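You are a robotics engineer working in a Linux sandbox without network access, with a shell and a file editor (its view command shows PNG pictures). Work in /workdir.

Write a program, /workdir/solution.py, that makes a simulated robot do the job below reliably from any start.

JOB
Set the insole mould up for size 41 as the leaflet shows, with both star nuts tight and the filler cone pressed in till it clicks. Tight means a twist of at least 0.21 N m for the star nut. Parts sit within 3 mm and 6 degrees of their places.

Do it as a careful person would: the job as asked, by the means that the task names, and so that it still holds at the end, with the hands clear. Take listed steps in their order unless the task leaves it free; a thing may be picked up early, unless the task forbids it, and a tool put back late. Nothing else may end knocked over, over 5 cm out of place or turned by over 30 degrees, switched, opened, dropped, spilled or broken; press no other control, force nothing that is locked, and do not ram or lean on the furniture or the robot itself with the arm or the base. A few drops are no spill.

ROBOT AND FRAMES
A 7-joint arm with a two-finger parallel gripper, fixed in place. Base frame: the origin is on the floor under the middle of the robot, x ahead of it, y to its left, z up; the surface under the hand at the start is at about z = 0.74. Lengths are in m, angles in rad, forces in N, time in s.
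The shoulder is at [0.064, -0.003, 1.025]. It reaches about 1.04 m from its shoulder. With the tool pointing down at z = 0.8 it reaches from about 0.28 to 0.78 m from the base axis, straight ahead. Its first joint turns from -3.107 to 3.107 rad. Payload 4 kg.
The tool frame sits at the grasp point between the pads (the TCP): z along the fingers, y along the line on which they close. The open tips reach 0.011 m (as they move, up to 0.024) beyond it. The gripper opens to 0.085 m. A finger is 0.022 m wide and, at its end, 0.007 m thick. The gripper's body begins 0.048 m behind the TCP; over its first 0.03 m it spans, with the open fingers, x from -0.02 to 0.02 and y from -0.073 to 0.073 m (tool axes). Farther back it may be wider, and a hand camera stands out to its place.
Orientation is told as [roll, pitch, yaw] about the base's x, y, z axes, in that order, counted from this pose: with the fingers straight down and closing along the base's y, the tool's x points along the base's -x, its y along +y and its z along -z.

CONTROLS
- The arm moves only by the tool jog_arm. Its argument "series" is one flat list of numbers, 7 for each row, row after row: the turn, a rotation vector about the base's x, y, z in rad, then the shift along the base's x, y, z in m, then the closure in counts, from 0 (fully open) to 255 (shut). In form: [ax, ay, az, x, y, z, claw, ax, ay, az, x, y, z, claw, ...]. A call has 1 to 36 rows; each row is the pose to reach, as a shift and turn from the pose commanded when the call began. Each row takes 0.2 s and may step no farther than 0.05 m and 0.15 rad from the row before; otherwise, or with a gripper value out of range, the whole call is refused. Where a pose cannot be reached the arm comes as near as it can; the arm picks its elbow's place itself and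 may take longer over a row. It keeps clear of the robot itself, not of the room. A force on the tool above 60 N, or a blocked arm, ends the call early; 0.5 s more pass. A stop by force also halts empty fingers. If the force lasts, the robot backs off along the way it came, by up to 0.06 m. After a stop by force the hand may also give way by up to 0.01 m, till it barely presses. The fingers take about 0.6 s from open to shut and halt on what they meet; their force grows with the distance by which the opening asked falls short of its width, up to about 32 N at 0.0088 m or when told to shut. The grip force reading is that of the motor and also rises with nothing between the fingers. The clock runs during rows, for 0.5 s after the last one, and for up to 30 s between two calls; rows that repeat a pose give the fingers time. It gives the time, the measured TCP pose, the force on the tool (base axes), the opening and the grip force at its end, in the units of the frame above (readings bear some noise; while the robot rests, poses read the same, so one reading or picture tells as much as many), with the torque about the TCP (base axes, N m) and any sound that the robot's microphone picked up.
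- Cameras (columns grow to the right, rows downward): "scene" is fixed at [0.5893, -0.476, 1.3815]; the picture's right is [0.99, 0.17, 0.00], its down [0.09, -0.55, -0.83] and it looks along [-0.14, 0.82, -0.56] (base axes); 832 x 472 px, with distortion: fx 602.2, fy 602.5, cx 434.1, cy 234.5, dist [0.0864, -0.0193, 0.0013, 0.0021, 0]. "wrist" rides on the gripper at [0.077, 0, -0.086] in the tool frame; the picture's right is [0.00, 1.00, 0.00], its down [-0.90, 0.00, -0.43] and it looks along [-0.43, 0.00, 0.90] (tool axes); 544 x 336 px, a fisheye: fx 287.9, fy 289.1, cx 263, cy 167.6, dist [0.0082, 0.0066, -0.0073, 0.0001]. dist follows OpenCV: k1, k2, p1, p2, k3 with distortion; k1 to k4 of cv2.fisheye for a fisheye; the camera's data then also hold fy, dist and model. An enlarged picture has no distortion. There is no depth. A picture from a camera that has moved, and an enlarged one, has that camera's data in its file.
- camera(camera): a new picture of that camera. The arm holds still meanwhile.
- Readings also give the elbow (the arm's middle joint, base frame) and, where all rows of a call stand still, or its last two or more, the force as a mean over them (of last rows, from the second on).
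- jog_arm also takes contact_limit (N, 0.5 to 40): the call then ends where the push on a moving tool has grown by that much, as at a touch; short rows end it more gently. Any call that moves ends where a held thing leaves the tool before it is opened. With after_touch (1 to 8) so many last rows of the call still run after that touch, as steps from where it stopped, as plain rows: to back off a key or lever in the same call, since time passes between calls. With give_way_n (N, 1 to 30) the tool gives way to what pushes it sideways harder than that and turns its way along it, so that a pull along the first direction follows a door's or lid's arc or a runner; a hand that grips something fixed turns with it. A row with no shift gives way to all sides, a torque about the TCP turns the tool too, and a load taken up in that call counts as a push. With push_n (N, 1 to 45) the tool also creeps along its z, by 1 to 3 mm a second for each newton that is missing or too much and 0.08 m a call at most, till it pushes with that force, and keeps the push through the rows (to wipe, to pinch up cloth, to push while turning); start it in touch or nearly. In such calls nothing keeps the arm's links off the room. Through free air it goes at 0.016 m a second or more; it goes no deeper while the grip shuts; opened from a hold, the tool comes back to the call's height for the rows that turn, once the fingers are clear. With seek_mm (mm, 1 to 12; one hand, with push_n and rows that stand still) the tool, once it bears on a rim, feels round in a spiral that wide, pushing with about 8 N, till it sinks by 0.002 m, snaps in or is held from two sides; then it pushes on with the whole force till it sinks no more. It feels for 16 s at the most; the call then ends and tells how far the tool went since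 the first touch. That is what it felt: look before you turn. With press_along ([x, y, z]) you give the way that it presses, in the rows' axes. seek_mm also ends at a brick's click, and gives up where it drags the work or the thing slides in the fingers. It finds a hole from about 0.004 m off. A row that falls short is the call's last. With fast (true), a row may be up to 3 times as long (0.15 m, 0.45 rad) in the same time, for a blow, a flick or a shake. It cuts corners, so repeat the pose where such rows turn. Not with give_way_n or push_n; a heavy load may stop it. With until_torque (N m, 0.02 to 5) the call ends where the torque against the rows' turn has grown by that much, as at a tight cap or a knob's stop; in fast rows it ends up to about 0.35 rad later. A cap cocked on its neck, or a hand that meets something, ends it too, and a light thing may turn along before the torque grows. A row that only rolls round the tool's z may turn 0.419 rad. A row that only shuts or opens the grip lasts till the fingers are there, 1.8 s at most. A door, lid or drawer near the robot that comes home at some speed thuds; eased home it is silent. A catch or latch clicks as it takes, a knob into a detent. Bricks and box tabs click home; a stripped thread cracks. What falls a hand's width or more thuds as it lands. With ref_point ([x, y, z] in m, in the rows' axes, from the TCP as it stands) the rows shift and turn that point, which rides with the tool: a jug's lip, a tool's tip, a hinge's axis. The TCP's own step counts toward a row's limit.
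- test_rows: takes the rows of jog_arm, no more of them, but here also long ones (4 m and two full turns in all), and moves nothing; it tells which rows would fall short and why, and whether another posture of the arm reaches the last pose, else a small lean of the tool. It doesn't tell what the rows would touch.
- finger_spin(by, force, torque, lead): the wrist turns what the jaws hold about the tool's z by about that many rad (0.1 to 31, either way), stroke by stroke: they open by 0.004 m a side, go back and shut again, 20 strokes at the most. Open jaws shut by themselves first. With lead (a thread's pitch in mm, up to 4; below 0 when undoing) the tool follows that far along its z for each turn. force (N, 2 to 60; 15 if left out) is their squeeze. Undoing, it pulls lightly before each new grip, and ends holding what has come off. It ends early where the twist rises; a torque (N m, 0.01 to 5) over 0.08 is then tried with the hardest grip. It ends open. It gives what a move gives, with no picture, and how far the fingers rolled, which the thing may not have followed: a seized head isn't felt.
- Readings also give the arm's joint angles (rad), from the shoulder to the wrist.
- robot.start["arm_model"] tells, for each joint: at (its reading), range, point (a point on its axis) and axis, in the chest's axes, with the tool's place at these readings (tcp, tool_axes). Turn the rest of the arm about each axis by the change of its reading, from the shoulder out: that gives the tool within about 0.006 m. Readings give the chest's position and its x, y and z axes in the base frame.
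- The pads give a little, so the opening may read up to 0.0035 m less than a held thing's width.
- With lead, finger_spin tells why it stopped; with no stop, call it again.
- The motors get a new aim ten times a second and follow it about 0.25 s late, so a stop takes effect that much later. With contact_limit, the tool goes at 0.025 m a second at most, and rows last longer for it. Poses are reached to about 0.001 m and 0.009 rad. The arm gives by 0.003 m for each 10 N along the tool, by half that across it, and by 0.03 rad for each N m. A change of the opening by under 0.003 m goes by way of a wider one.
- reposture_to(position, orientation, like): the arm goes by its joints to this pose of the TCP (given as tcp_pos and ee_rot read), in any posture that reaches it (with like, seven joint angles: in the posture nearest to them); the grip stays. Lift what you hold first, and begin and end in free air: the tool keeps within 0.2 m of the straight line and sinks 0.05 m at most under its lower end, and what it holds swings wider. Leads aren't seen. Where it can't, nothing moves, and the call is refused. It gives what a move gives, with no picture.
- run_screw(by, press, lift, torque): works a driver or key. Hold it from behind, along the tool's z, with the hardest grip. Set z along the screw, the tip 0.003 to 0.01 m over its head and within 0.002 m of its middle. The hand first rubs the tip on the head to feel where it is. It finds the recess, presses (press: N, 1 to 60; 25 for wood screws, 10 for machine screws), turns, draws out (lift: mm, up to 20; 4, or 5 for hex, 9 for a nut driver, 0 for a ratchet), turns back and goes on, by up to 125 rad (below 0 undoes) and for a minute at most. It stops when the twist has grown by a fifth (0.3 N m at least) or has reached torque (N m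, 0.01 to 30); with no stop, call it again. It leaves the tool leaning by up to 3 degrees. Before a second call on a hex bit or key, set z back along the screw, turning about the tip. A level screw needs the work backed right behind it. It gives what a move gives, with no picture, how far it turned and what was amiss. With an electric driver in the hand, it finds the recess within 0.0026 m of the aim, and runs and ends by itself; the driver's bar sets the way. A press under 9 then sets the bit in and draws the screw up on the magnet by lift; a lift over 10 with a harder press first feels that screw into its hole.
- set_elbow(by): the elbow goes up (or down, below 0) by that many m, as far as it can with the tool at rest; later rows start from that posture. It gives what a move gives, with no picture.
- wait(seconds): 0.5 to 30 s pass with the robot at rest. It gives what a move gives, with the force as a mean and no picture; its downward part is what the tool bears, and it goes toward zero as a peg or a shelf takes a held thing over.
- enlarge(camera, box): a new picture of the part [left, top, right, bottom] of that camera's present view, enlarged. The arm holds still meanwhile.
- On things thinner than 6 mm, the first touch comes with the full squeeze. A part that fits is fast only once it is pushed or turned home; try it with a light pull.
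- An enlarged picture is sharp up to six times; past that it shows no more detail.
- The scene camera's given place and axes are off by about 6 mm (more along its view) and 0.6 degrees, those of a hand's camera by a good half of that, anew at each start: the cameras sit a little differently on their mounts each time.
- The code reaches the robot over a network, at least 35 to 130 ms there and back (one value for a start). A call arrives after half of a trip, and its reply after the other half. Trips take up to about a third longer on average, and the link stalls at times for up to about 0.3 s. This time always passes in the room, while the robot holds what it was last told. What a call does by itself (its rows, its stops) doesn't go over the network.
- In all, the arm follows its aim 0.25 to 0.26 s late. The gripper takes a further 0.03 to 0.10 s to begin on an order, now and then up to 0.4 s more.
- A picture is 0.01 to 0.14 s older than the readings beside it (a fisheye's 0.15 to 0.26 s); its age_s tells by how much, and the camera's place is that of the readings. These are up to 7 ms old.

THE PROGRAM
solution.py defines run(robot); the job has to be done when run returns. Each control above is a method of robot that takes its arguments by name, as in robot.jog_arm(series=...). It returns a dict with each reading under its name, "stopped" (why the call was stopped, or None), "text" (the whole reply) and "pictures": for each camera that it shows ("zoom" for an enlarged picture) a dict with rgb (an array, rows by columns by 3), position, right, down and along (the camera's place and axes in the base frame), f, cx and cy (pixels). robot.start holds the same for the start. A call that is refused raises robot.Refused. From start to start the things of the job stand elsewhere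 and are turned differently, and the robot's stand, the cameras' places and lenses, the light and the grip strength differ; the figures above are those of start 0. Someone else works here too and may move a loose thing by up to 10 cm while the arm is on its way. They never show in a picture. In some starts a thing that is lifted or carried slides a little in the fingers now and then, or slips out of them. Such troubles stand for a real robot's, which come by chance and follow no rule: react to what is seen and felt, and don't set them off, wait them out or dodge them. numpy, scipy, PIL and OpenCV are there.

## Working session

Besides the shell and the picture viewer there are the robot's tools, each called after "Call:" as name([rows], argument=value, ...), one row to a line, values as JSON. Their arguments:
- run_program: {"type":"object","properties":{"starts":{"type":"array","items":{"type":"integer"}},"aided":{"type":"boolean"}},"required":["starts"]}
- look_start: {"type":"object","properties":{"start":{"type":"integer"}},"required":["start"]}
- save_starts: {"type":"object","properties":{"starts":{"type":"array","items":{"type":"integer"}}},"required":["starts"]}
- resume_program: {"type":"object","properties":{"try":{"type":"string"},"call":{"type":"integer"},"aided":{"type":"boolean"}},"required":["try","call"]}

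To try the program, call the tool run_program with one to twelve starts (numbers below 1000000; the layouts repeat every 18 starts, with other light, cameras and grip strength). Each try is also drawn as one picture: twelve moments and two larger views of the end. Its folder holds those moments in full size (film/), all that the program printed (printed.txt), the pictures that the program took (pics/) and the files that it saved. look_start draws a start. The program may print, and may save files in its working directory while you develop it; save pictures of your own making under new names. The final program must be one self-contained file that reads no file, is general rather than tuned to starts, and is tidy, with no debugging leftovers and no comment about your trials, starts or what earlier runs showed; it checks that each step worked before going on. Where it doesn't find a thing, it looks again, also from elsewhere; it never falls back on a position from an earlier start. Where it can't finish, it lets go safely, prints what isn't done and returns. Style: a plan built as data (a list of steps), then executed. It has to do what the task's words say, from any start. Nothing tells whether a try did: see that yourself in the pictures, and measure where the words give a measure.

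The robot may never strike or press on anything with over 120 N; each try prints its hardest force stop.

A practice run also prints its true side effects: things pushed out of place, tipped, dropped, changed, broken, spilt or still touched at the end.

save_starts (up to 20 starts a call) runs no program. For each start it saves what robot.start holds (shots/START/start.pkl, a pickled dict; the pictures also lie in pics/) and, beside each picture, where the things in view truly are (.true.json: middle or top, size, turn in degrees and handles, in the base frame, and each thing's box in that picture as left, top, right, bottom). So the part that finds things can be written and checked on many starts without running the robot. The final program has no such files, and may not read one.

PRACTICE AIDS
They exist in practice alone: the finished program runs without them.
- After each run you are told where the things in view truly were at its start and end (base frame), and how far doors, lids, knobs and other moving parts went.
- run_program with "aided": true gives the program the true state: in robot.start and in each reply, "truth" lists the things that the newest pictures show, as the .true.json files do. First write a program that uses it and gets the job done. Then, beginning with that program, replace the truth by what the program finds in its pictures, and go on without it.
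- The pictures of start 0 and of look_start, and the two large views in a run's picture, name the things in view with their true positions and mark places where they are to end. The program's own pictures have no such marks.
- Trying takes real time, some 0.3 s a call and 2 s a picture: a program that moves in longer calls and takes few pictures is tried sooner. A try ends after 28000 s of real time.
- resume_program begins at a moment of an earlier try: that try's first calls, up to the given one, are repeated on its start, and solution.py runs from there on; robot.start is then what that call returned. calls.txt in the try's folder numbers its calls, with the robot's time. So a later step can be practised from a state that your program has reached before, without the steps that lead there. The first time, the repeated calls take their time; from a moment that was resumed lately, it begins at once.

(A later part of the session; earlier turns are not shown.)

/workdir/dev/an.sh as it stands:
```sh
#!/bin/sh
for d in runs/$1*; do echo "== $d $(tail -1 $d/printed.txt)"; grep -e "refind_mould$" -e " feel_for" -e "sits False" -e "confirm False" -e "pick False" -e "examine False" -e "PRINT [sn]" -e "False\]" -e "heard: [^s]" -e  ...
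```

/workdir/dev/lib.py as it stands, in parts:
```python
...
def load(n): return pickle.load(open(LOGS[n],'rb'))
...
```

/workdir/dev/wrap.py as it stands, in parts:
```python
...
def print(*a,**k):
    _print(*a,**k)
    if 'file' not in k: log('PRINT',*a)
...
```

```bash
cd /workdir && cat src/85_worker.py src/90_plan.py; cat dev/wrap.py
```

```text
# ---------------------------------------------------------------- handling the parts

TIGHT = 0.3  # N m, with a margin over the 0.21 that is asked for
THREAD_PITCH = 1.25  # mm
HOVER = 9 * MM
HOME = 2.5 * MM  # a part that comes this near to the depth of its seat is in
EASY_GRIP = 1.5  # a dearer grip than this is a reason to put the part down and take it anew
FIRM = np.array([3 * MM, 0.3 * MM, 0, 0, 0, 1 * DEG])  # play in the fingers, in the tool's axes
SLIDING = np.array([4 * MM, 0.3 * MM, 4 * MM, 0.5 * DEG, 8 * DEG, 1 * DEG])
SLIGHT = np.array([1.5 * MM, 1.5 * MM, 0, 0, 0, 0])


@dataclass
class Seat:
    """A part's place in the mould, in mm."""
    kind: Kind
    spot: tuple
    height: float  # of the part's middle when it is home
    depth: float  # how far it goes in from where it first meets the rim
    base: Kind = MOULD  # what it goes into

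    @property
    def home(self):
        return pose(np.array([*self.spot, self.height]) * MM)


class Worker:
    """The steps of the job."""

    def __init__(self, robot):
        self.robot, self.arm, self.reach = robot, Arm(robot), Reach(robot.start)
        self.bench, self.camera = Bench(self.reach.shoulder), HandCamera(robot, self.arm)
        self.pilot = Pilot(self.arm, self.reach, self.bench, self.camera)
        self.finder = Finder(self.pilot)
        self.origin = None

    def survey(self):
        self.finder.survey()

    def seated_part(self, seat):
        return next((part for part in self.bench.seated if part.kind is seat.kind
                     and length((part.seat - seat.home)[:2, 3]) < 10 * MM), None)

    def loose_part(self, seat):
        """A part for the seat that is not yet in place, found afresh if need be."""
        if not any(part.kind is seat.kind for part in self.bench.loose):
            self.bench.things.append(Thing(seat.kind, pose(BENCH_MIDDLE + BENCH_Z * Z)))
        place = carry(self.bench.mould.frame, seat.home[:3, 3])
        part = min((part for part in self.bench.loose if part.kind is seat.kind), key=lambda part: length(part.position - place))
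        if part.views is None:
            self.finder.locate(part)
        return part

    def is_home(self, part, seat):
        """Whether a part that was just looked at from all round is in its seat."""
        if length(carry(self.bench.mould.frame, seat.home[:3, 3]) - part.position) > 8 * MM:
            return False
        self.finder.refind_mould()
        miss = inverse(self.bench.mould.frame @ seat.home) @ part.frame
        lean = angle_between(miss[:3, 2] * (np.sign(miss[2, 2]) if part.kind.two_sided else 1), Z)
        swing = min(length(rotvec(miss @ turned)) for turned in part.kind.symmetries) * (part.kind.period >= 180)
        return length(miss[:2, 3]) < 2.5 * MM and abs(miss[2, 3]) < 1.8 * MM and max(lean, swing) < 5 * DEG

    def choose_move(self, part, seat, may_stage):
        """A move into the mould if there is a good one, or else one to a better place; also tells which."""
        relief, kind = self.bench.relief(part), part.kind
        homes = [(0, self.bench.mould.frame @ seat.home @ turned) for turned in kind.symmetries]
        spot, rise = self.bench.free_spot(part), seat.depth * MM + HOVER
        for room in (ROOMY, CRAMPED):
            circumstances = room, relief, self.reach, self.arm.aim
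            direct = plan_move(part, homes, rise, *circumstances)
            if direct and (direct.cost < EASY_GRIP or not kind.steady or not may_stage):
                return direct, True
            staged = plan_move(part, stagings(part, spot, -level(self.reach.azimuth(spot))), HOVER, *circumstances)
            if staged and direct:
                onward = plan_move(Thing(kind, staged.goal), homes, rise, *circumstances)
                staged = staged if onward and max(staged.cost, onward.cost) < direct.cost - 0.4 else None
            if staged or direct:
                return staged or direct, staged is None
        part.views = None
        raise Setback(f"there is no way to grip the {kind.name}")

    def pick(self, part, move):
        """Take the part; tells whether all went as planned, so that it is now in the fingers."""
        arm, pilot, planned, views = self.arm, self.pilot, part.frame, part.views
        arm.open_to(move.opening)
        part.views, part.misses = None, (*part.misses, (planned @ inverse(move.grip))[:3, :3])
        pilot.travel(self.reach.drawn_in(backed(planned @ inverse(move.grip))))
        if not self.finder.confirm(part):
            return False
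        if length(part.position - planned[:3, 3]) > 3 * MM or length(rotvec(part.frame @ inverse(planned))) > 6 * DEG:
            part.views, part.misses = views, part.misses[:-1]
            return False
        tool = part.frame @ inverse(move.grip)
        pilot.feel_to(backed(tool, 15 * MM), rest=0)
        pilot.feel_to(tool)
        arm.settle(tool)
        move.grip = shifted(move.grip, (carry(inverse(arm.tool), part.position) - move.grip[:3, 3]) * (1, 0, 1))
        arm.grip(SHUT)
        if abs(arm.width - move.width + MM) > 3.5 * MM:
            self.let_go()
            return False
        pilot.held, pilot.move, self.origin, part.misses = part, move, part.frame, ()
        pilot.expect(arm.shift(15 * MM * Z, 5 * MM), f"the {part.kind.name} does not come away")
        return True

    def measure_grip(self, view):
        """See how the part sits in the fingers. It is taken to have slid only if the picture says so plainly."""
        part, move, tool = self.pilot.held, self.pilot.move, self.arm.tool
        frame, support = fit(part.kind, part.frame, [view], FIRM, np.r_[4 * MM, FINE], tool[:3, :3])
        if support < 0.7 or length(frame[:3, 3] - part.position) > 1.5 * MM:
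            pads = tool @ pose((tip_reach(move.width) - 5 * MM) * Z)
            starts = [pads @ pose(slide * MM * Z, turn(pitch * DEG * Y)) @ inverse(pads) @ part.frame
                      for slide in (0, 5, 10) for pitch in (0, -12, 12, -25, 25)]
            slid, better = max((fit(part.kind, start, [view], SLIDING, COARSE, tool[:3, :3]) for start in starts),
                               key=lambda result: result[1] - 10 * length(result[0][:3, 3] - frame[:3, 3]))
            if better > support + (0.2 if length(frame[:3, 3] - part.position) < 1.5 * MM else 0):
                frame, support = slid, better
        if support > 0.35:
            part.frame, move.grip = frame, inverse(tool) @ frame

    def over(self, goal, depth):
        """The tool's pose with the part just over where it will first touch on its way down to the goal."""
        return shifted(goal, (depth + HOVER) * Z) @ inverse(self.pilot.move.grip)

    def hover(self, goal, depth, base=None):
        """Line the part up over the goal; gives the goal as the base shows it from close by."""
        part, move = self.pilot.held, self.pilot.move
        self.pilot.travel(self.over(goal, depth))
        view = self.finder.close_up(part)
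        self.measure_grip(view)
        if base:
            frame, _ = self.finder.fit_base(base, [view], SLIGHT, np.array([2, 1.5, 1, 1]) * MM)
            spot = carry(frame @ inverse(self.bench.mould.frame), goal[:3, 3])
            goal = pose((*spot[:2], goal[2, 3]), goal[:3, :3])
            tool = goal @ inverse(move.grip)
            if self.reach.slack(tool) < -0.05 or not self.bench.relief(part).clears(tool, move.width, -1.5 * MM):
                raise Setback(f"the {part.kind.name} has slid too far in the fingers")
        foot = carry(move.grip @ inverse(goal), goal[:3, 3] - part.kind.height(goal) * Z)
        self.arm.settle(self.over(goal, depth), foot)
        self.pilot.check_hold()
        return goal

    def lower(self, goal, force):
        """Go down gently until the part bears; gives how far it is then above the goal."""
        part = self.pilot.held
        self.arm.shift(min(goal[2, 3] - 3 * MM - part.position[2], -MM) * Z, 1.2 * MM, contact_limit=force)
        self.pilot.check_hold()
        return part.position[2] - goal[2, 3]

    def press(self, goal, depth):
        """Lower the part in stages, harder only once it is past the rim; gives how far it is then above the goal."""
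        height = np.inf
        for force in (3, 3, 5, 8, 10):
            before, height = height, self.lower(goal, force)
            if height < 0.7 * MM or (before - height < 0.3 * MM and not 1.5 * MM < height < depth - 1.2 * MM):
                break
        return height

    def feel_for_way_in(self):
        self.arm.rows([[0] * 6 + [SHUT]] * 3, push_n=8, seek_mm=4, press_along=[0, 0, -1])
        self.arm.aim = self.arm.tool
        self.pilot.check_hold()

    def insert(self, seat):
        """Put the held part into its seat. If it catches on the rim, aim anew and then feel for the way in."""
        part, move, depth = self.pilot.held, self.pilot.move, seat.depth * MM
        home = inverse(self.bench.mould.frame) @ move.goal
        for attempt in range(3):
            self.pilot.travel(self.over(self.bench.mould.frame @ home, depth), descend=False)
            if not self.finder.mould_is_in_place():
                self.finder.refind_mould()
            goal = self.hover(self.bench.mould.frame @ home, depth, self.bench.all(seat.base)[0])
            height = self.press(goal, depth)
            if height > HOME and attempt:
                self.feel_for_way_in()
                height = self.press(goal, depth)
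            if height < HOME:
                return pose((*part.position[:2], goal[2, 3]), goal[:3, :3])
            if 0.7 * MM < height - depth < 6 * MM:
                move.grip = inverse(self.arm.tool) @ shifted(part.frame, (depth - height) * Z)
        raise Setback(f"the {part.kind.name} does not go in")

    def let_go(self):
        """Open a little and draw the fingers back."""
        self.pilot.held = None
        self.arm.open_to(min(self.arm.width + GAP_TO_LEAVE + MM, FULL_OPENING))
        self.arm.follow(line(self.arm.aim, backed(self.arm.aim, 15 * MM), 5 * MM)
                        + [self.reach.drawn_in(backed(self.arm.aim))], rest=2)

    def put_down(self, goal):
        depth = self.pilot.held.kind.sunk * (abs(goal[2, 2]) > 0.9)
        self.hover(goal, depth)
        if not depth:
            self.lower(shifted(goal, -5 * MM * Z), 2)
        elif self.press(goal, depth) > HOME:
            self.feel_for_way_in()
        self.let_go()

    def place(self, seat):
        """Bring a part to its seat, by way of the bench if it lies badly, and see that it sits there."""
        for attempt in range(8):
            part = self.loose_part(seat)
            if self.is_home(part, seat):
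                break
            move, direct = self.choose_move(part, seat, attempt < 3)
            if not self.pick(part, move):
                continue
            if not direct:
                self.put_down(move.goal)
                continue
            part.frame = self.insert(seat)
            self.let_go()
            if self.finder.sits(part, self.finder.close_up(part)):
                break
        else:
            raise Setback(f"the {seat.kind.name} does not come to sit in its place")
        part.seat = inverse(self.bench.mould.frame) @ part.frame

    def check(self, *seats):
        """Look the mould over, and put back whatever has left its seat."""
        for seat in sorted(seats, key=lambda seat: seat.spot):
            part = self.seated_part(seat)
            if part and not any(self.finder.sits(part, view) for view in self.finder.look_at(part.kind, part.position, 8 * MM)):
                part.seat, part.views = None, None
            if self.seated_part(seat) is None:
                self.place(seat)

    def straddle(self, point, opening, swing=0.0):
        """Bring the finger tips down round a point, with the hand upright and free to swing either way."""
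        relief, reach = self.bench.relief(), self.reach
        place = reach.azimuth(point), reach.radius(point), point[2] + tip_reach(opening)
        rolls = [roll for roll in np.arange(60, 301, 15) * DEG
                 if all(relief.clears(reach.join(*place[:2], place[2] + 20 * MM, roll + way * swing, 0, 0), opening, 0) for way in (-1, 0, 1))]
        if not rolls:
            raise Setback("there is no room for the hand")
        tool = reach.join(*place, min(rolls, key=lambda roll: abs(roll - reach.split(self.arm.aim)[3])), 0, 0)
        self.arm.open_to(opening)
        self.pilot.travel(tool)
        self.arm.settle(tool)

    def tighten(self, seat):
        """Spin a nut down its stud until it is tight on the plate."""
        arm, nut = self.arm, self.seated_part(seat)
        self.straddle(nut.position - 2 * MM * Z, 44 * MM, 60 * DEG)
        start = arm.position[2]
        arm.grip(SHUT)
        if not 25 * MM < arm.width < 34 * MM:
            raise Setback("the fingers did not close well on the star nut")
        arm.shift(-1.5 * MM * Z, 0.5 * MM, contact_limit=2)
        for _ in range(6):
            stopped = arm.note(self.robot.finger_spin(by=25, lead=THREAD_PITCH, torque=TIGHT))["stopped"]
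            if stopped:
                break
        arm.aim, arm.claw = arm.tool, counts(arm.width)
        height = max(nut.position[2] + arm.position[2] - start, BENCH_Z + (PLATE_TOP + 9.5) * MM)
        self.let_go()
        nut.frame = pose((*nut.position[:2], BENCH_Z + (PLATE_TOP + 9.5) * MM))
        view = self.finder.close_up(nut)
        turned = search_shape(NUT, view, [nut.frame @ flat_pose(0, 0, 0, yaw * DEG) for yaw in range(0, 60, 6)], MM)[0]
        nut.frame = pose(nut.position, turned[:3, :3])
        is_down = self.finder.sits(nut, view)
        nut.frame[2, 3] = nut.frame[2, 3] if is_down else height
        nut.seat = inverse(self.bench.mould.frame) @ nut.frame
        if not is_down or "torque asked" not in (stopped or ""):
            raise Setback("the star nut is not tight on the plate")

    def click(self, seat):
        """Press on the cone's rim with the finger tips, unless it has been heard to snap in and has stayed so."""
        for force in (6, 10, 15):
            if self.arm.latch == "snap":
                return
            self.straddle(self.seated_part(seat).position + 30 * MM * Z, 30 * MM)
            self.arm.shift(-12 * MM * Z, 1.2 * MM, contact_limit=force)
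            self.arm.shift(20 * MM * Z, 5 * MM, rest=2)
        if self.arm.latch != "snap":
            raise Setback("the filler cone does not click")

    def free_hand(self):
        """After a setback: put back what is held, or else set it down where it is, and draw the fingers back."""
        if self.pilot.held:
            try:
                self.put_down(self.origin)
            except (Setback, self.robot.Refused):
                if self.pilot.held:
                    self.arm.shift(-0.3 * Z, 3 * MM, contact_limit=3)
        if self.arm.claw == SHUT:
            self.let_go()

    def withdraw(self):
        self.arm.straight(self.reach.drawn_in(shifted(self.arm.aim, max(0.93 - self.arm.position[2], 0.01) * Z)))


# ---------------------------------------------------------------- the plan

ATTEMPTS = 6
CORES = [Seat(kind, spot, POCKET_FLOOR + 7, CAVITY_FLOOR - POCKET_FLOOR)
         for kind, spot in ((ARCH, ARCH_AT), (HEEL, HEEL_AT), (PLUG, PLUG_AT), (TOE, TOE_AT), (BALL, BALL_AT))]
PINS = [Seat(PIN, spot, 36.5, 15) for spot in PIN_HOLES]
NUTS = [Seat(NUT, spot, PLATE_TOP + 16.8, 7.7) for spot in STUDS]
LID = Seat(PLATE, (0, 0), MOULD_TOP + 20, 30)
FILLER = Seat(CONE, FILLER_HOLE, PLATE_TOP + 15.5, 9, base=PLATE)

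PLAN = [
    ("find the mould and its parts", Worker.survey),
    ("put in the arch core", Worker.place, CORES[0]),
    ("put in the heel core", Worker.place, CORES[1]),
    ("put in the size 41 plug", Worker.place, CORES[2]),
    ("put in the toe core", Worker.place, CORES[3]),
    ("put in the ball core", Worker.place, CORES[4]),
    ("put in the first guide pin", Worker.place, PINS[0]),
    ("put in the second guide pin", Worker.place, PINS[1]),
    ("check the cores and pins", Worker.check, *CORES, *PINS),
    ("lay the clear plate on", Worker.place, LID),
    ("set the first star nut on its stud", Worker.place, NUTS[0]),
    ("tighten the first star nut", Worker.tighten, NUTS[0]),
    ("set the second star nut on its stud", Worker.place, NUTS[1]),
    ("tighten the second star nut", Worker.tighten, NUTS[1]),
    ("set the filler cone in the plate", Worker.place, FILLER),
    ("press the filler cone till it clicks", Worker.click, FILLER),
]


def carry_out(worker, action, arguments):
    """Do one step, with new attempts after setbacks; tells whether it got done."""
    for _ in range(ATTEMPTS):
        try:
            action(worker, *arguments)
            return True
        except (Setback, worker.robot.Refused) as setback:
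            print(f"setback: {setback}")
            worker.free_hand()
    return False


def run(robot):
    worker = Worker(robot)
    for number, (_, action, *arguments) in enumerate(PLAN):
        if not carry_out(worker, action, arguments):
            print("not done:", "; ".join(step[0] for step in PLAN[number:]))
            break
    else:
        print("done: the mould is set up for size 41")
    worker.withdraw()


# ================= dev wrapper
import pickle,time,traceback,copy
np.set_printoptions(precision=1,suppress=True,linewidth=200)
class Dev:
    calls=[]; out=None; depth=0; clock=0; truth={}; shots=0; draw=True; inject=False; drops={}; rng=None
def log(*a):
    if Dev.out is None: Dev.out=open('trace.txt','w')
    print('%4.0f #%d'%(Dev.clock,len(Dev.calls)),' '*Dev.depth+' '.join(str(x) for x in a),file=Dev.out,flush=True)
def brief(x):
    if isinstance(x,Kind): return x.name
    if isinstance(x,Thing): return x.kind.name+brief(x.frame)
    if isinstance(x,Seat): return x.kind.name
    if isinstance(x,Move): return f'Move(c{x.cost:.2f} w{x.width*1e3:.0f} lean>{angle_between((x.goal@inverse(x.grip))[:3,2],-Z)/DEG:.0f} goal{brief(x.goal)})'
    if isinstance(x,np.ndarray) and x.shape==(4,4): return '(%.1f %.1f %.1f y%.1f t%.1f)'%(*x[:3,3]*1e3,heading(x[:,0])/DEG,angle_between(x[:3,2],Z)/DEG)
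    if isinstance(x,np.ndarray): return str(x*1e3)
    if isinstance(x,(float,np.floating)): return '%.4f'%x
    if isinstance(x,(tuple,list)): return '['+' '.join(brief(y) for y in x[:4])+']'
    if x is None or isinstance(x,(bool,np.bool_,int,str)): return str(x)
    return '.'
def traced(cls,name):
    f=getattr(cls,name)
    def g(self,*a,**k):
        log(name,*[brief(x) for x in a]); Dev.depth+=1
        try: r=f(self,*a,**k)
        finally: Dev.depth-=1
        if r is not None: log(' ->',name,brief(r))
        return r
    setattr(cls,name,g)
for c,ns in ((Worker,'place check tighten click is_home choose_move pick hover press lower feel_for_way_in insert let_go put_down free_hand straddle nudge'),(Finder,'survey examine locate confirm mould_is_in_place refind_mould sits')):
    for n in ns.split():
        if hasattr(c,n): traced(c,n)
_fit=fit; _rec=recognise
def overlay(kind,frame,v,floor,tag):
    if not Dev.draw: return
    im=v.rgb.copy(); P,A,R=kind.edges(frame,v.eye)
    for p,r,q in zip(v.project(P),R,P):
        if q[2]>floor: cv2.circle(im,(int(round(p[0])),int(round(p[1]))),1,[(0,255,255),(255,255,0),(255,0,255),(255,0,255)][r],-1)
    cv2.putText(im,f'{len(Dev.calls)} {tag}',(4,22),0,.7,(255,255,255),2); Dev.shots+=1
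    cv2.imwrite('o%03d_%d.jpg'%(len(Dev.calls),Dev.shots),im[...,::-1])
def near_truth(kind,frame):
    w={'size plug 41':'gold','size plug 43':'grey','clear plate':'plate','mould':'insole','leaflet':'leaflet'}.get(kind.name,kind.name)
    c=[t for t in Dev.truth.values() if w in t['name']]
    if not c: return ''
    t=min(c,key=lambda t:length(frame[:3,3]-t['centre'])); return 'err%s y%.0f t%s'%((frame[:3,3]-t['centre'])*1e3,t['yaw'],t['tilt'])
def fit(kind,frame,views,play,reaches,axes=np.eye(3),**k):
    G,s=_fit(kind,frame,views,play,reaches,axes,**k)
    import sys; who=sys._getframe(1).f_code.co_name
    if who=='fit_base': who=sys._getframe(2).f_code.co_name
    if who not in('match','find_fixture','<genexpr>'):
        log('fit',who,kind.name,'s%.2f'%s,'d',(G[:3,3]-frame[:3,3])@axes*1e3,rotvec(G@inverse(frame))@axes/DEG,near_truth(kind,G))
        if k.get('calibrate'): m=views[0].mount.offsets; log('mount',m[:3]*1e3,m[3:]/DEG,brief(G))
        if kind not in FIXTURES or kind is MOULD: overlay(kind,G,views[-1],k.get('floor',0),f'{who} {s:.2f}')
    return G,s
def recognise(kind,views,*a):
    M=_rec(kind,views,*a); log('recognise',kind.name,len(views),'q%.2f'%M.quality,brief(M.frame),near_truth(kind,M.frame)); overlay(kind,M.frame,views[-1],0,f'rec {M.quality:.2f}'); return M
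_ff=find_fixture
def find_fixture(kind,*a):
    t=_ff(kind,*a); log('fixture',kind.name,t and brief(t.frame),t and near_truth(kind,t.frame)); return t
_mg=Worker.measure_grip
def measure_grip(s,view):
    g=s.pilot.move.grip; _mg(s,view); h=s.pilot.move.grip; log('GRIP',(h-g)[:3,3]*1e3,rotvec(h@inverse(g))/DEG,near_truth(s.pilot.held.kind,s.pilot.held.frame))
Worker.measure_grip=measure_grip
class Rec:
    def __init__(s,robot): s.r=robot; s.start=robot.start; s.Refused=robot.Refused
    def __getattr__(s,name):
        def call(**k):
            if name=='jog_arm' and Dev.inject and len(k['series'])>7*7:
                Dev.inject=False; n=len(k['series'])//7; c=int(Dev.rng.integers(4,n+1)); ser=list(k['series'][:7*c]); ser[-1]=ser[-8]=60.0
                call(series=ser); r=call(series=[0.0]*6+[255.0]); r['stopped']='injected drop'; log('INJECTED DROP',c,n); return r
            r=getattr(s.r,name)(**k); Dev.calls.append((name,k,r)); Dev.clock=r.get('clock',Dev.clock)
            if r.get('truth'): Dev.truth={(t['name'],i):t for i,t in enumerate(r['truth'])}
            extra=[l for l in r['text'].split('\n') if re.search('heard|reach|felt|went|rolled',l)]
            if r.get('stopped') or extra or 'push_n' in k: log('*',name,{a:b for a,b in k.items() if a!='series'},str(r.get('stopped'))[:90],'|'.join(extra)[:200],np.array(r['tcp_pos'])*1e3,'F',r['contact_force'],'w%.1f'%(r['width']*1e3))
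            return r
        return call
_settle=Arm.settle
def settle(s,target,point=(0,0,0)):
    n=len(Dev.calls); _settle(s,target,point); log('settle',len(Dev.calls)-n,(carry(s.tool,point)-carry(target,point))*1e3,rotvec(s.tool@inverse(target))*1e3,'w%.1f'%(s.width*1e3))
Arm.settle=settle
_travel=Pilot.travel
def travel(s,target,descend=True):
    if s.held and Dev.drops.get(s.held.kind.name,0)>Dev.rng.random() and length(target[:2,3]-s.arm.position[:2])>.08:
        Dev.inject=True; Dev.drops[s.held.kind.name]=0
    try: _travel(s,target,descend)
    finally: Dev.inject=False
Pilot.travel=travel
_print=print
def print(*a,**k):
    _print(*a,**k)
    if 'file' not in k: log('PRINT',*a)
_run=run
PLAN=[(a,getattr(Worker,b.__name__),*c) for a,b,*c in PLAN]
def run(robot):
    Dev.rng=np.random.default_rng(int(np.asarray(robot.start['pictures']['wrist']['rgb']).sum()))
    try: _run(Rec(robot))
    except Exception: _print(traceback.format_exc()[-900:],file=Dev.out,flush=True); _print(traceback.format_exc()[-500:])
    finally:
        _print('t=%.0f calls=%d'%(Dev.clock,len(Dev.calls)))
        if Dev.draw: pickle.dump((robot.start,Dev.calls),open('calls.pkl','wb'))
```

```bash
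cd /workdir && for s in 72 74 80 77; do echo "=== $s"; grep -n "INJECTED\|PRINT" runs/021_start$s/trace.txt | cut -c1-120 | tail -14; ls runs/021_start$s | grep -v '^o[0-9]' | tr '\n' ' '; done
```

```text
=== 72
91: 191 #94   INJECTED DROP 6 24
92: 191 #94 PRINT setback: the heel core left the fingers
146: 263 #140   INJECTED DROP 12 17
147: 263 #140 PRINT setback: the size plug 41 left the fingers
317: 437 #255   INJECTED DROP 5 16
318: 437 #255 PRINT setback: the guide pin left the fingers
330: 454 #265 PRINT setback: there is no way to grip the guide pin
341: 468 #271 PRINT setback: there is no way to grip the guide pin
375: 503 #289 PRINT setback: there is no way to grip the guide pin
386: 518 #295 PRINT setback: there is no way to grip the guide pin
397: 532 #301 PRINT setback: there is no way to grip the guide pin
399: 532 #301 PRINT not done: put in the second guide pin; check the cores and pins; lay the clear plate on; set the fir
calls.txt film.png printed.txt solution.py trace.txt === 74
147: 205 #118   INJECTED DROP 13 18
148: 205 #118 PRINT setback: the size plug 41 left the fingers
202: 277 #162   INJECTED DROP 26 34
203: 277 #162 PRINT setback: the toe core left the fingers
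319: 408 #251   INJECTED DROP 9 12
320: 408 #251 PRINT setback: the guide pin left the fingers
332: 426 #261 PRINT setback: there is no way to grip the guide pin
343: 443 #267 PRINT setback: there is no way to grip the guide pin
354: 459 #273 PRINT setback: there is no way to grip the guide pin
365: 476 #279 PRINT setback: there is no way to grip the guide pin
376: 493 #285 PRINT setback: there is no way to grip the guide pin
378: 493 #285 PRINT not done: put in the second guide pin; check the cores and pins; lay the clear plate on; set the fir
calls.txt film.png printed.txt solution.py trace.txt === 80
278: 382 #204   INJECTED DROP 19 20
279: 382 #204 PRINT setback: the guide pin left the fingers
291: 397 #213 PRINT setback: there is no way to grip the guide pin
306: 432 #227 PRINT setback: there is no way to grip the guide pin
317: 447 #233 PRINT setback: there is no way to grip the guide pin
328: 462 #239 PRINT setback: there is no way to grip the guide pin
339: 477 #245 PRINT setback: there is no way to grip the guide pin
341: 477 #245 PRINT not done: put in the first guide pin; put in the second guide pin; check the cores and pins; lay the
calls.txt film.png printed.txt solution.py trace.txt === 77
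188: 291 #167   INJECTED DROP 17 18
189: 291 #167 PRINT setback: the size plug 41 left the fingers
240: 352 #208   INJECTED DROP 8 10
241: 352 #208 PRINT setback: the toe core left the fingers
295: 421 #257   INJECTED DROP 8 11
296: 421 #257 PRINT setback: the ball core left the fingers
407: 557 #338   INJECTED DROP 11 13
408: 557 #338 PRINT setback: the guide pin left the fingers
420: 575 #348 PRINT setback: there is no way to grip the guide pin
431: 592 #354 PRINT setback: there is no way to grip the guide pin
442: 608 #360 PRINT setback: there is no way to grip the guide pin
453: 625 #366 PRINT setback: there is no way to grip the guide pin
464: 641 #372 PRINT setback: there is no way to grip the guide pin
466: 641 #372 PRINT not done: put in the second guide pin; check the cores and pins; lay the clear plate on; set the fir
calls.txt film.png printed.txt solution.py trace.txt 
```

```bash
cd /workdir && ls shots | tr '\n' ' '; ls shots/20 shots/20/pics; cat dev/p1.py; cat dev/lib.py | head -60; python3 -c "
import json;d=json.load(open([__import__('glob').glob('shots/20/**/*scene*.true.json',recursive=True)][0][0]));print(json.dumps(d)[:3000])"
```

```text
0 1 10 11 12 13 14 15 16 17 18 19 2 20 21 22 23 24 25 26 27 28 29 3 30 31 32 33 34 35 36 37 4 5 6 7 8 9 shots/20:
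pics
start.pkl

shots/20/pics:
000_scene.json
000_scene.png
000_scene.true.json
000_wrist.json
000_wrist.png
000_wrist.true.json
exec(open('/workdir/dev/t1.py').read().split("if __name__")[0])
KIND['grey size plug']=SPARE_PLUG
class Fake(Worker):
    def __init__(s): pass
for n in ([int(a) for a in sys.argv[1:]] or LOGS):
    L,m,V,C,F,s,t=setup(n); S=pickle.load(open(f'shots/{n}/start.pkl','rb'))
    w=Fake(); w.reach=Reach(S); w.bench=Bench(w.reach.shoulder); w.arm=type('A',(),{'aim':w.reach.join(.8,.5,.9,np.pi,0,0)})
    b=w.bench; b.things=[find_fixture(LEAFLET,V),Thing(MOULD,F)]; b.chart=Chart(V,BENCH_MIDDLE+BENCH_Z*Z,.56,4*MM)
    for t in truth(n):
        K=KIND.get(t['name'])
        if K in (PARTS_BOARD,LID_BOARD) and not b.all(K): G=tframe(t); G[2,3]=.74; b.things.append(Thing(K,G))
    out=[]
    for t in sorted(truth(n),key=lambda t:'plate' not in t['name']):
        K=KIND.get(t['name'])
        if K and K not in FIXTURES:
            G=tframe(t); G[2,3]=t['foot_top_z'][0]+K.height(G)
            c=[v for u,v in C if u['name']==t['name'] and length(np.array(u['centre'])-t['centre'])<.003]
            if c:
                t0=time.time(); M=recognise(K,[c[0]],np.array(t['centre'])+.005,.015,b.ground(None)); H,q=M.frame,M.quality; e=length(H[:3,3]-t['centre'])
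                if q<.6 or e>.005 or K.sign and abs((heading(H[:,0])/DEG-t['yaw']+180)%360-180)>5: out.append(f"!{K.name} q{q:.2f} e{e*1e3:.0f} y{heading(H[:,0])/DEG-t['yaw']:.0f} {time.time()-t0:.1f}s")
                if t['tilt'] not in (0,180): G=H
            b.things.append(Thing(K,G,[1]))
    for seat in [st[2] for st in PLAN if st[1] is Worker.place]:
        p=w.loose_part(seat); t0=time.time(); o=seat.kind.name.split()[0 if 'core' in seat.kind.name else 1][:4]
        for k in range(4):
            try: mv,d=w.choose_move(p,seat,k<3)
            except Setback: o+=' NONE'; break
            a=p.frame@inverse(mv.grip); g=mv.goal@inverse(mv.grip)
            o+=f" {'' if d else 'S'}{mv.cost:.1f}/w{mv.width*1e3:.0f}"+(f"/{angle_between(a[:3,2],-Z)/DEG:.0f}>{angle_between(g[:3,2],-Z)/DEG:.0f}" if min(-a[2,2],-g[2,2])<.999 else '')
            p.frame=mv.goal
            if d: break
            if angle_between(p.frame[:3,2]*np.sign(p.frame[2,2]),Z)<.8: R=turn_onto(p.frame[:3,2]*np.sign(p.frame[2,2]),Z)@p.frame[:3,:3]; p.frame=pose((*p.position[:2],.74+p.kind.height(R)),R)
        p.seat=inverse(F)@p.frame
        out.append(o+(f" {time.time()-t0:.0f}s" if time.time()-t0>3 else ''))
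    print(n,' | '.join(out),flush=True)
import glob,pickle,json,sys,time
DEBUG=0
src=''.join(open(f).read() for f in sorted(glob.glob('/workdir/src/*.py')))
exec(compile(src,'solution_all','exec'))
open('/tmp/solution_all.py','w').write(src)
np.set_printoptions(precision=2,suppress=True,linewidth=200)
LOGS={int(f.split('start')[1].split('/')[0]):f for f in sorted(glob.glob('/workdir/runs/01[23]_start*/log.pkl'))}
def load(n): return pickle.load(open(LOGS[n],'rb'))
def truth(n):
    T={}
    for k in (n,n%18,n%18+18):
        for f in glob.glob(f'/workdir/shots/{k}/pics/*.true.json'):
            for t in json.load(open(f))['things']: T.setdefault((t['name'],tuple(t['centre'][:2])),t)
    return list(T.values())
def tframe(t): return flat_pose(*t['centre'],t['yaw']*DEG)
def ortho(v,frame,z,hx,hy,res):
    gx,gy=np.meshgrid(np.arange(-hx,hx+res/2,res),np.arange(hy,-hy-res/2,-res)); P=carry(frame,np.stack([gx,gy,gx*0],-1)); P[...,2]=z
    return v.sample(v.rgb,v.project(P))
def save(name,im): cv2.imwrite('/workdir/dev/v/'+name,np.ascontiguousarray(im[...,::-1]) if im.ndim==3 else im)
def grid(ims,cols):
    H=max(i.shape[0] for i in ims); W=max(i.shape[1] for i in ims); ims=[cv2.copyMakeBorder(i,0,H-i.shape[0],0,W-i.shape[1],0) for i in ims]; ims+=[ims[0]*0]*(-len(ims)%cols)
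    return np.vstack([np.hstack(ims[k:k+cols]) for k in range(0,len(ims),cols)])
{"time_s": 0.0, "things": [{"name": "insole mould", "centre": [0.481, 0.51, 0.767], "size": [0.31, 0.144, 0.054], "yaw": -32.0, "tilt": 0, "foot_top_z": [0.74, 0.794], "box": [351, 174, 412, 273]}, {"name": "heel core", "centre": [0.75, 0.168, 0.747], "size": [0.028, 0.028, 0.014], "yaw": -8.0, "tilt": 0, "foot_top_z": [0.74, 0.754], "box": [431, 119, 440, 128]}, {"name": "arch core", "centre": [0.636, 0.097, 0.747], "size": [0.042, 0.021, 0.014], "yaw": 123.0, "tilt": 180, "foot_top_z": [0.74, 0.754], "box": [469, 129, 479, 137]}, {"name": "gold size plug", "centre": [0.607, 0.154, 0.765], "size": [0.026, 0.018, 0.014], "yaw": -45.0, "tilt": 0, "foot_top_z": [0.758, 0.772], "box": [461, 137, 468, 146]}, {"name": "ball core", "centre": [0.582, 0.278, 0.765], "size": [0.02, 0.036, 0.014], "yaw": -45.0, "tilt": 0, "foot_top_z": [0.758, 0.772], "box": [430, 157, 442, 166]}, {"name": "toe core", "centre": [0.676, 0.156, 0.747], "size": [0.017, 0.017, 0.014], "yaw": 17.0, "tilt": 0, "foot_top_z": [0.74, 0.754]}, {"name": "guide pin", "centre": [0.674, 0.377, 0.767], "size": [0.01, 0.01, 0.045], "yaw": 135.0, "tilt": 0, "foot_top_z": [0.745, 0.79], "box": [389, 149, 393, 160]}, {"name": "guide pin", "centre": [0.745, 0.306, 0.767], "size": [0.01, 0.01, 0.045], "yaw": 135.0, "tilt": 0, "foot_top_z": [0.745, 0.79], "box": [397, 128, 401, 138]}, {"name": "clear mould plate", "centre": [0.156, 0.725, 0.783], "size": [0.29, 0.136, 0.04], "yaw": 45.0, "tilt": 0, "foot_top_z": [0.763, 0.803], "box": [288, 318, 445, 412]}, {"name": "star nut", "centre": [0.197, 0.507, 0.749], "size": [0.032, 0.028, 0.019], "yaw": 129.0, "tilt": 0, "foot_top_z": [0.74, 0.759], "box": [439, 291, 453, 305]}, {"name": "star nut",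 "centre": [0.365, 0.351, 0.749], "size": [0.032, 0.028, 0.019], "yaw": -103.0, "tilt": 0, "foot_top_z": [0.74, 0.759], "box": [452, 217, 464, 229]}, {"name": "filler cone", "centre": [0.839, 0.246, 0.764], "size": [0.04, 0.038, 0.049], "yaw": 52.0, "tilt": 0, "foot_top_z": [0.74, 0.789], "box": [393, 103, 406, 120]}, {"name": "grey size plug", "centre": [0.564, 0.197, 0.765], "size": [0.026, 0.018, 0.014], "yaw": -45.0, "tilt": 0, "foot_top_z": [0.758, 0.772], "box": [458, 150, 466, 160]}]}
```

```bash
cd /workdir && sed -n 310,331p runs/021_start72/trace.txt | cut -c1-190; echo; sed -n 315,333p runs/021_start74/trace.txt | cut -c1-190; echo; sed -n 274,292p runs/021_start80/trace.txt | cut -c1-190; echo; sed -n 403,421p runs/021_start77/trace.txt | cut -c1-190; ls runs/021_start72/o26* runs/021_start74/o2[56]* runs/021_start80/o21* runs/021_start77/o34*
```

```text
 419 #244  pick guide pin(744.7 235.5 767.5 y-0.6 t0.0) Move(c0.39 w10 lean>5 goal(419.4 262.0 776.5 y3.2 t0.0))
 426 #247   confirm guide pin(744.7 235.5 767.5 y-0.6 t0.0)
 426 #248    fit confirm guide pin s0.88 d [-0.6  0.2 -0. ] [-0.  -0.  -2.3] err[-0.9  0.7  0.5] y135 t0
 426 #248    -> confirm True
 431 #251   settle 1 [ 0.1 -0.2 -0. ] [1.7 1.1 1. ] w23.6
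 433 #253   -> pick True
 433 #253  insert guide pin
 437 #255   INJECTED DROP 5 16
 437 #255 PRINT setback: the guide pin left the fingers
 437 #255 free_hand
 437 #255  let_go
 440 #257 place guide pin
 440 #257  locate guide pin(660.5 258.3 768.0 y-1.4 t0.2)
 441 #258   examine guide pin(660.5 258.3 768.0 y-1.4 t0.2) [660.5 258.3 768. ] 0.0280
 443 #260    recognise guide pin 1 q0.66 (668.2 232.0 767.5 y-0.3 t0.0) err[-42.8 -17.  -12.5] y124 t0
 454 #265    recognise guide pin 3 q0.50 (678.3 230.5 754.4 y122.4 t93.9) err[-32.7 -18.5 -25.6] y124 t0
 454 #265    -> examine True
 454 #265  is_home guide pin(678.3 230.5 754.4 y122.4 t93.9) guide pin
 454 #265   -> is_home False
 454 #265  choose_move guide pin(678.3 230.5 754.4 y122.4 t93.9) guide pin True
 454 #265 PRINT setback: there is no way to grip the guide pin
 454 #265 free_hand

 396 #244    -> confirm True
 400 #247   settle 1 [ 0.3 -0.  -0.1] [ 4.5 -4.7  2.1] w23.5
 404 #249   -> pick True
 404 #249  insert guide pin
 408 #251   INJECTED DROP 9 12
 408 #251 PRINT setback: the guide pin left the fingers
 408 #251 free_hand
 408 #251  let_go
 411 #253 place guide pin
 411 #253  locate guide pin(590.1 390.7 750.0 y-1.7 t0.1)
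 412 #254   examine guide pin(590.1 390.7 750.0 y-1.7 t0.1) [590.1 390.7 750. ] 0.0280
 414 #256    recognise guide pin 1 q0.61 (576.9 401.1 778.5 y-0.2 t0.0) err[-59.1  30.1  -1.5] y139 t0
 426 #261    recognise guide pin 3 q0.57 (565.5 400.4 751.6 y-0.6 t7.9) err[-70.5  29.4 -28.4] y139 t0
 426 #261    -> examine True
 426 #261  is_home guide pin(565.5 400.4 751.6 y-0.6 t7.9) guide pin
 426 #261   -> is_home False
 426 #261  choose_move guide pin(565.5 400.4 751.6 y-0.6 t7.9) guide pin True
 426 #261 PRINT setback: there is no way to grip the guide pin
 426 #261 free_hand

 371 #198    -> confirm True
 374 #200   settle 0 [ 0.3 -0.1 -0.5] [ 2.2 -0.1 -5.7] w22.6
 376 #202   -> pick True
 376 #202  insert guide pin
 382 #204   INJECTED DROP 19 20
 382 #204 PRINT setback: the guide pin left the fingers
 382 #204 free_hand
 382 #204  let_go
 385 #206 place guide pin
 385 #206  locate guide pin(376.9 361.0 779.0 y5.8 t0.2)
 386 #207   examine guide pin(376.9 361.0 779.0 y5.8 t0.2) [376.9 361.  779. ] 0.0280
 388 #209    recognise guide pin 1 q0.56 (373.8 352.0 778.5 y0.0 t0.0) err[-16.2  -9.  -12.5] y152 t0
 397 #213    recognise guide pin 3 q0.62 (374.4 362.6 751.9 y0.6 t9.2) err[-15.6   1.6 -39.1] y152 t0
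 397 #213    -> examine True
 397 #213  is_home guide pin(374.4 362.6 751.9 y0.6 t9.2) guide pin
 397 #213   -> is_home False
 397 #213  choose_move guide pin(374.4 362.6 751.9 y0.6 t9.2) guide pin True
 397 #213 PRINT setback: there is no way to grip the guide pin
 397 #213 free_hand

 546 #331    -> confirm True
 550 #334   settle 1 [ 0.  -0.1 -0.1] [ 1.5  1.3 -2.8] w23.6
 553 #336   -> pick True
 553 #336  insert guide pin
 557 #338   INJECTED DROP 11 13
 557 #338 PRINT setback: the guide pin left the fingers
 557 #338 free_hand
 557 #338  let_go
 560 #340 place guide pin
 560 #340  locate guide pin(484.1 340.3 779.0 y-0.5 t0.1)
 561 #341   examine guide pin(484.1 340.3 779.0 y-0.5 t0.1) [484.1 340.3 779. ] 0.0280
 563 #343    recognise guide pin 1 q0.53 (490.0 344.7 778.5 y-0.3 t0.0) err[-29.   46.7  33.5] y-56 t90
 575 #348    recognise guide pin 3 q0.53 (486.4 343.2 750.7 y-0.9 t12.9) err[-32.6  45.2   5.7] y-56 t90
 575 #348    -> examine True
 575 #348  is_home guide pin(486.4 343.2 750.7 y-0.9 t12.9) guide pin
 575 #348   -> is_home False
 575 #348  choose_move guide pin(486.4 343.2 750.7 y-0.9 t12.9) guide pin True
 575 #348 PRINT setback: there is no way to grip the guide pin
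 575 #348 free_hand
runs/021_start72/o260_59.jpg
runs/021_start72/o265_60.jpg
runs/021_start72/o267_61.jpg
runs/021_start74/o256_56.jpg
runs/021_start74/o261_57.jpg
runs/021_start74/o263_58.jpg
runs/021_start74/o267_59.jpg
runs/021_start74/o269_60.jpg
runs/021_start77/o343_71.jpg
runs/021_start77/o348_72.jpg
runs/021_start80/o213_52.jpg
runs/021_start80/o215_53.jpg
runs/021_start80/o219_54.jpg
```

```bash
cd /workdir && python3 dev/mont.py dev/v/m.jpg 4 400 runs/021_start72/o260_59.jpg runs/021_start72/o265_60.jpg runs/021_start74/o256_56.jpg runs/021_start74/o261_57.jpg runs/021_start80/o209_*.jpg runs/021_start80/o213_52.jpg runs/021_start77/o343_71.jpg runs/021_start77/o348_72.jpg; cat dev/mont.py; ls dev/v | head -50
```

```text
import sys,cv2,numpy as np,glob
# mont.py out cols size files...
out,cols,size=sys.argv[1],int(sys.argv[2]),int(sys.argv[3]); fs=sys.argv[4:]
ims=[]
for f in fs:
    i=cv2.imread(f); s=size/i.shape[1]; i=cv2.resize(i,None,fx=s,fy=s,interpolation=cv2.INTER_AREA if s<1 else cv2.INTER_CUBIC)
    lab='/'.join(f.replace('/pics','').replace('.png','').split('/')[-2:])
    cv2.putText(i,lab,(3,12),0,.4,(0,255,255),1); ims.append(i)
rows=[]
for k in range(0,len(ims),cols):
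    r=ims[k:k+cols]; H=max(i.shape[0] for i in r)
    r=[cv2.copyMakeBorder(i,0,H-i.shape[0],0,size-i.shape[1],0) for i in r]
    r+= [np.zeros((H,size,3),np.uint8)]*(cols-len(r))
    rows.append(np.hstack(r))
cv2.imwrite(out,np.vstack(rows))
a.png
b.png
m.jpg
pl00.png
pl01.png
pl02.png
pl03.png
pl04.png
pl05.png
pl06.png
pl07.png
pl08.png
pl09.png
pl10.png
pl11.png
pl12.png
pl13.png
pl14.png
pl15.png
qnut0.png
qnut1.png
qnut2.png
qone0.png
qone1.png
qone2.png
qpin0.png
qpin1.png
qpin2.png
sc0.png
sc1.png
sc2.png
```

View /workdir/dev/v/m.jpg

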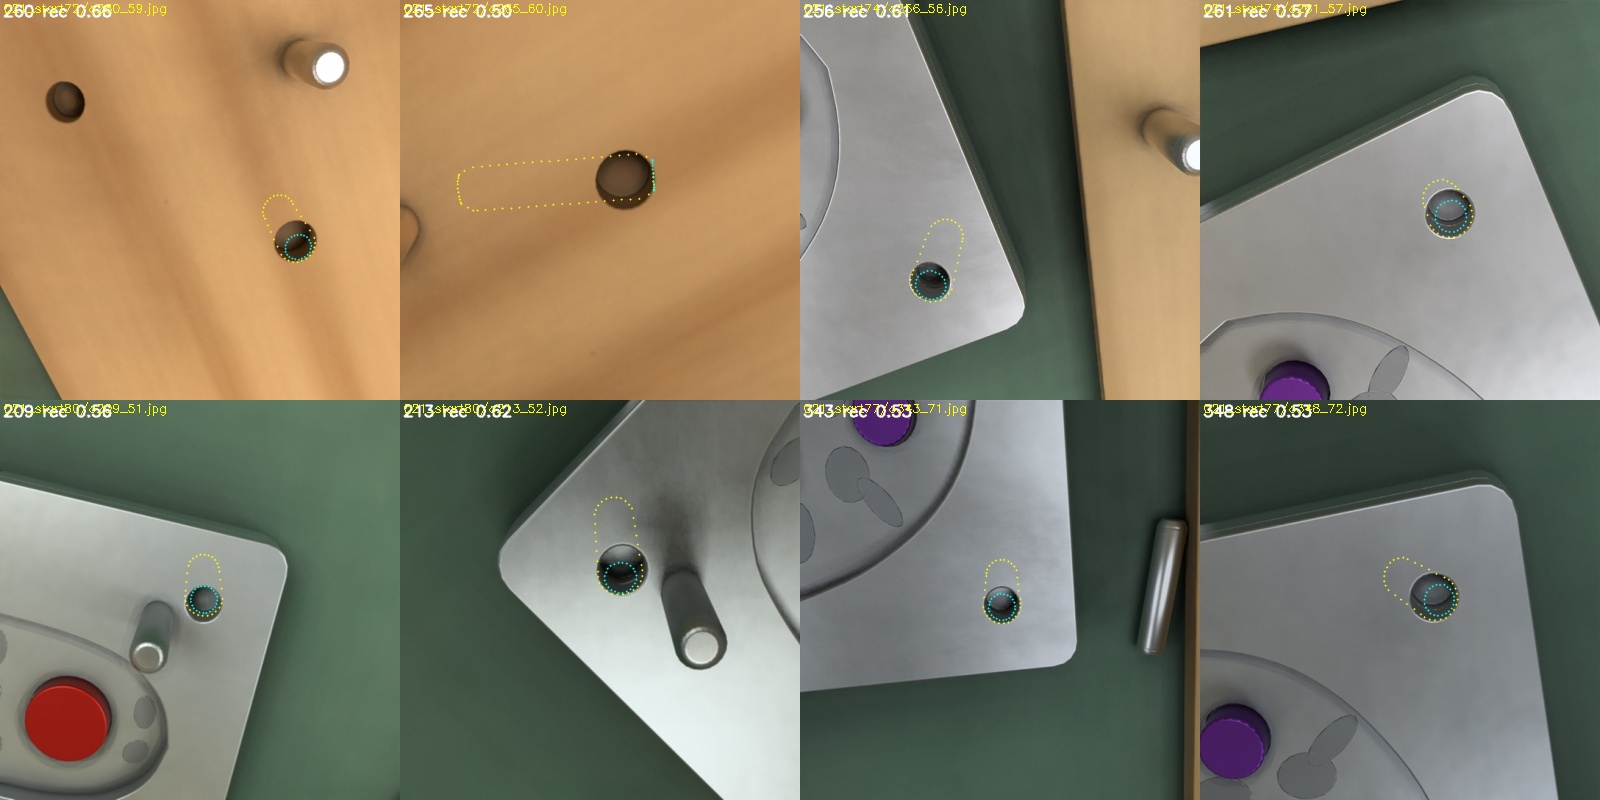

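```bash
cd /workdir && for s in 75 78 84; do echo "=== $s"; n=$(grep -n "INJECTED" runs/021_start$s/trace.txt | tail -1 | cut -d: -f1); sed -n "$n,$((n+22))p" runs/021_start$s/trace.txt | sed 's/  */ /g' | cut -c1-150; done
```

```text
=== 75
 165 #97 INJECTED DROP 27 34
 165 #97 PRINT setback: the heel core left the fingers
 165 #97 free_hand
 165 #97 let_go
 168 #99 place heel core
 168 #99 locate heel core(671.2 410.8 768.0 y-128.1 t27.7)
 169 #100 examine heel core(671.2 410.8 768.0 y-128.1 t27.7) [671.2 410.8 768. ] 0.0280
 170 #102 recognise heel core 1 q0.90 (670.6 409.1 765.0 y-1.1 t0.0) err[-0.4 0.1 0. ] y171 t0
 170 #102 -> examine False
 172 #104 examine heel core(671.2 410.8 768.0 y-128.1 t27.7) [672.5 405. 756. ] 0.0280
 175 #106 recognise heel core 1 q0.90 (670.7 409.1 765.0 y-0.9 t0.0) err[-0.3 0.1 0. ] y171 t0
 175 #106 -> examine False
 175 #106 examine heel core(671.2 410.8 768.0 y-128.1 t27.7) [675. 405. 756.] 0.0280
 176 #108 recognise heel core 1 q0.91 (671.0 409.3 765.0 y-1.7 t0.0) err[0. 0.3 0. ] y171 t0
 176 #108 -> examine False
 176 #108 examine heel core(671.2 410.8 768.0 y-128.1 t27.7) [675. 407.5 756. ] 0.0280
 178 #110 recognise heel core 1 q0.89 (670.9 409.1 765.0 y0.2 t0.0) err[-0.1 0.1 0. ] y171 t0
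 178 #110 -> examine False
 178 #110 examine heel core(671.2 410.8 768.0 y-128.1 t27.7) [671.2 410.8 768. ] 0.0700
 180 #112 recognise heel core 1 q0.87 (671.0 409.1 765.0 y0.9 t0.0) err[-0. 0.1 0. ] y171 t0
 180 #112 -> examine False
 193 #122 examine heel core(671.2 410.8 768.0 y-128.1 t27.7) [980. 327.5 756. ] 0.0280
 193 #122 -> examine False
=== 78
 201 #107 INJECTED DROP 19 33
 201 #107 PRINT setback: the arch core left the fingers
 201 #107 free_hand
 201 #107 let_go
 204 #109 place arch core
 204 #109 locate arch core(558.9 323.7 768.0 y-117.2 t0.1)
 206 #110 examine arch core(558.9 323.7 768.0 y-117.2 t0.1) [558.9 323.7 768. ] 0.0280
 207 #112 recognise arch core 1 q0.91 (574.3 300.1 765.0 y-125.0 t0.0) err[0.3 0.1 0. ] y55 t180
 207 #112 -> examine False
 210 #114 examine arch core(558.9 323.7 768.0 y-117.2 t0.1) [558.9 323.7 768. ] 0.0700
 212 #116 recognise arch core 1 q0.73 (574.4 300.8 766.0 y-124.7 t0.0) err[0.4 0.8 1. ] y55 t180
 212 #116 -> examine False
 227 #126 examine arch core(558.9 323.7 768.0 y-117.2 t0.1) [366. 542.6 769. ] 0.0700
 231 #128 recognise arch core 1 q0.17 (394.5 492.1 756.0 y-55.8 t0.0) err[-179.5 192.1 -9. ] y55 t180
 231 #128 -> examine False
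 231 #128 examine arch core(558.9 323.7 768.0 y-117.2 t0.1) [421.9 459.7 769. ] 0.0700
 236 #130 recognise arch core 1 q0.20 (396.0 491.1 747.0 y-55.6 t0.0) err[-178. 191.1 -18. ] y55 t180
 236 #130 -> examine False
 236 #130 examine arch core(558.9 323.7 768.0 y-117.2 t0.1) [477.8 376.8 769. ] 0.0700
 240 #132 recognise arch core 1 q0.13 (548.9 322.0 750.5 y45.0 t90.0) err[-25.1 22. -14.5] y55 t180
 240 #132 -> examine False
 240 #132 PRINT setback: the arch core is not in sight
 240 #132 free_hand
=== 84
 308 #198 INJECTED DROP 6 10
 308 #198 PRINT setback: the ball core left the fingers
 308 #198 free_hand
 308 #198 let_go
 311 #200 place ball core
 311 #200 locate ball core(534.5 262.8 779.0 y135.2 t0.3)
 313 #201 examine ball core(534.5 262.8 779.0 y135.2 t0.3) [534.5 262.8 779. ] 0.0280
 314 #203 recognise ball core 1 q0.17 (541.9 281.6 766.0 y163.2 t0.0) err[-3.1 77.6 19. ] y-46 t0
 314 #203 -> examine False
 317 #205 examine ball core(534.5 262.8 779.0 y135.2 t0.3) [545. 202.5 756. ] 0.0280
 319 #207 recognise ball core 1 q0.88 (545.3 203.6 747.0 y133.9 t0.0) err[ 0.3 -0.4 0. ] y-46 t0
 331 #212 recognise ball core 3 q0.74 (545.3 203.6 747.0 y133.9 t0.0) err[ 0.3 -0.4 0. ] y-46 t0
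 331 #212 -> examine True
 331 #212 is_home ball core(545.3 203.6 747.0 y133.9 t0.0) ball core
 331 #212 -> is_home False
 331 #212 choose_move ball core(545.3 203.6 747.0 y133.9 t0.0) ball core True
 331 #212 PRINT setback: there is no way to grip the ball core
 331 #212 free_hand
 331 #212 place ball core
 331 #212 locate ball core(545.3 203.6 747.0 y133.9 t0.0)
 331 #212 examine ball core(545.3 203.6 747.0 y133.9 t0.0) [545.3 203.6 747. ] 0.0280
 338 #214 recognise ball core 1 q0.50 (545.5 203.5 747.0 y134.0 t0.0) err[ 0.5 -0.5 0. ] y-46 t0
 348 #218 recognise ball core 3 q0.75 (545.4 203.7 747.0 y134.0 t0.0) err[ 0.4 -0.3 0. ] y-46 t0
```

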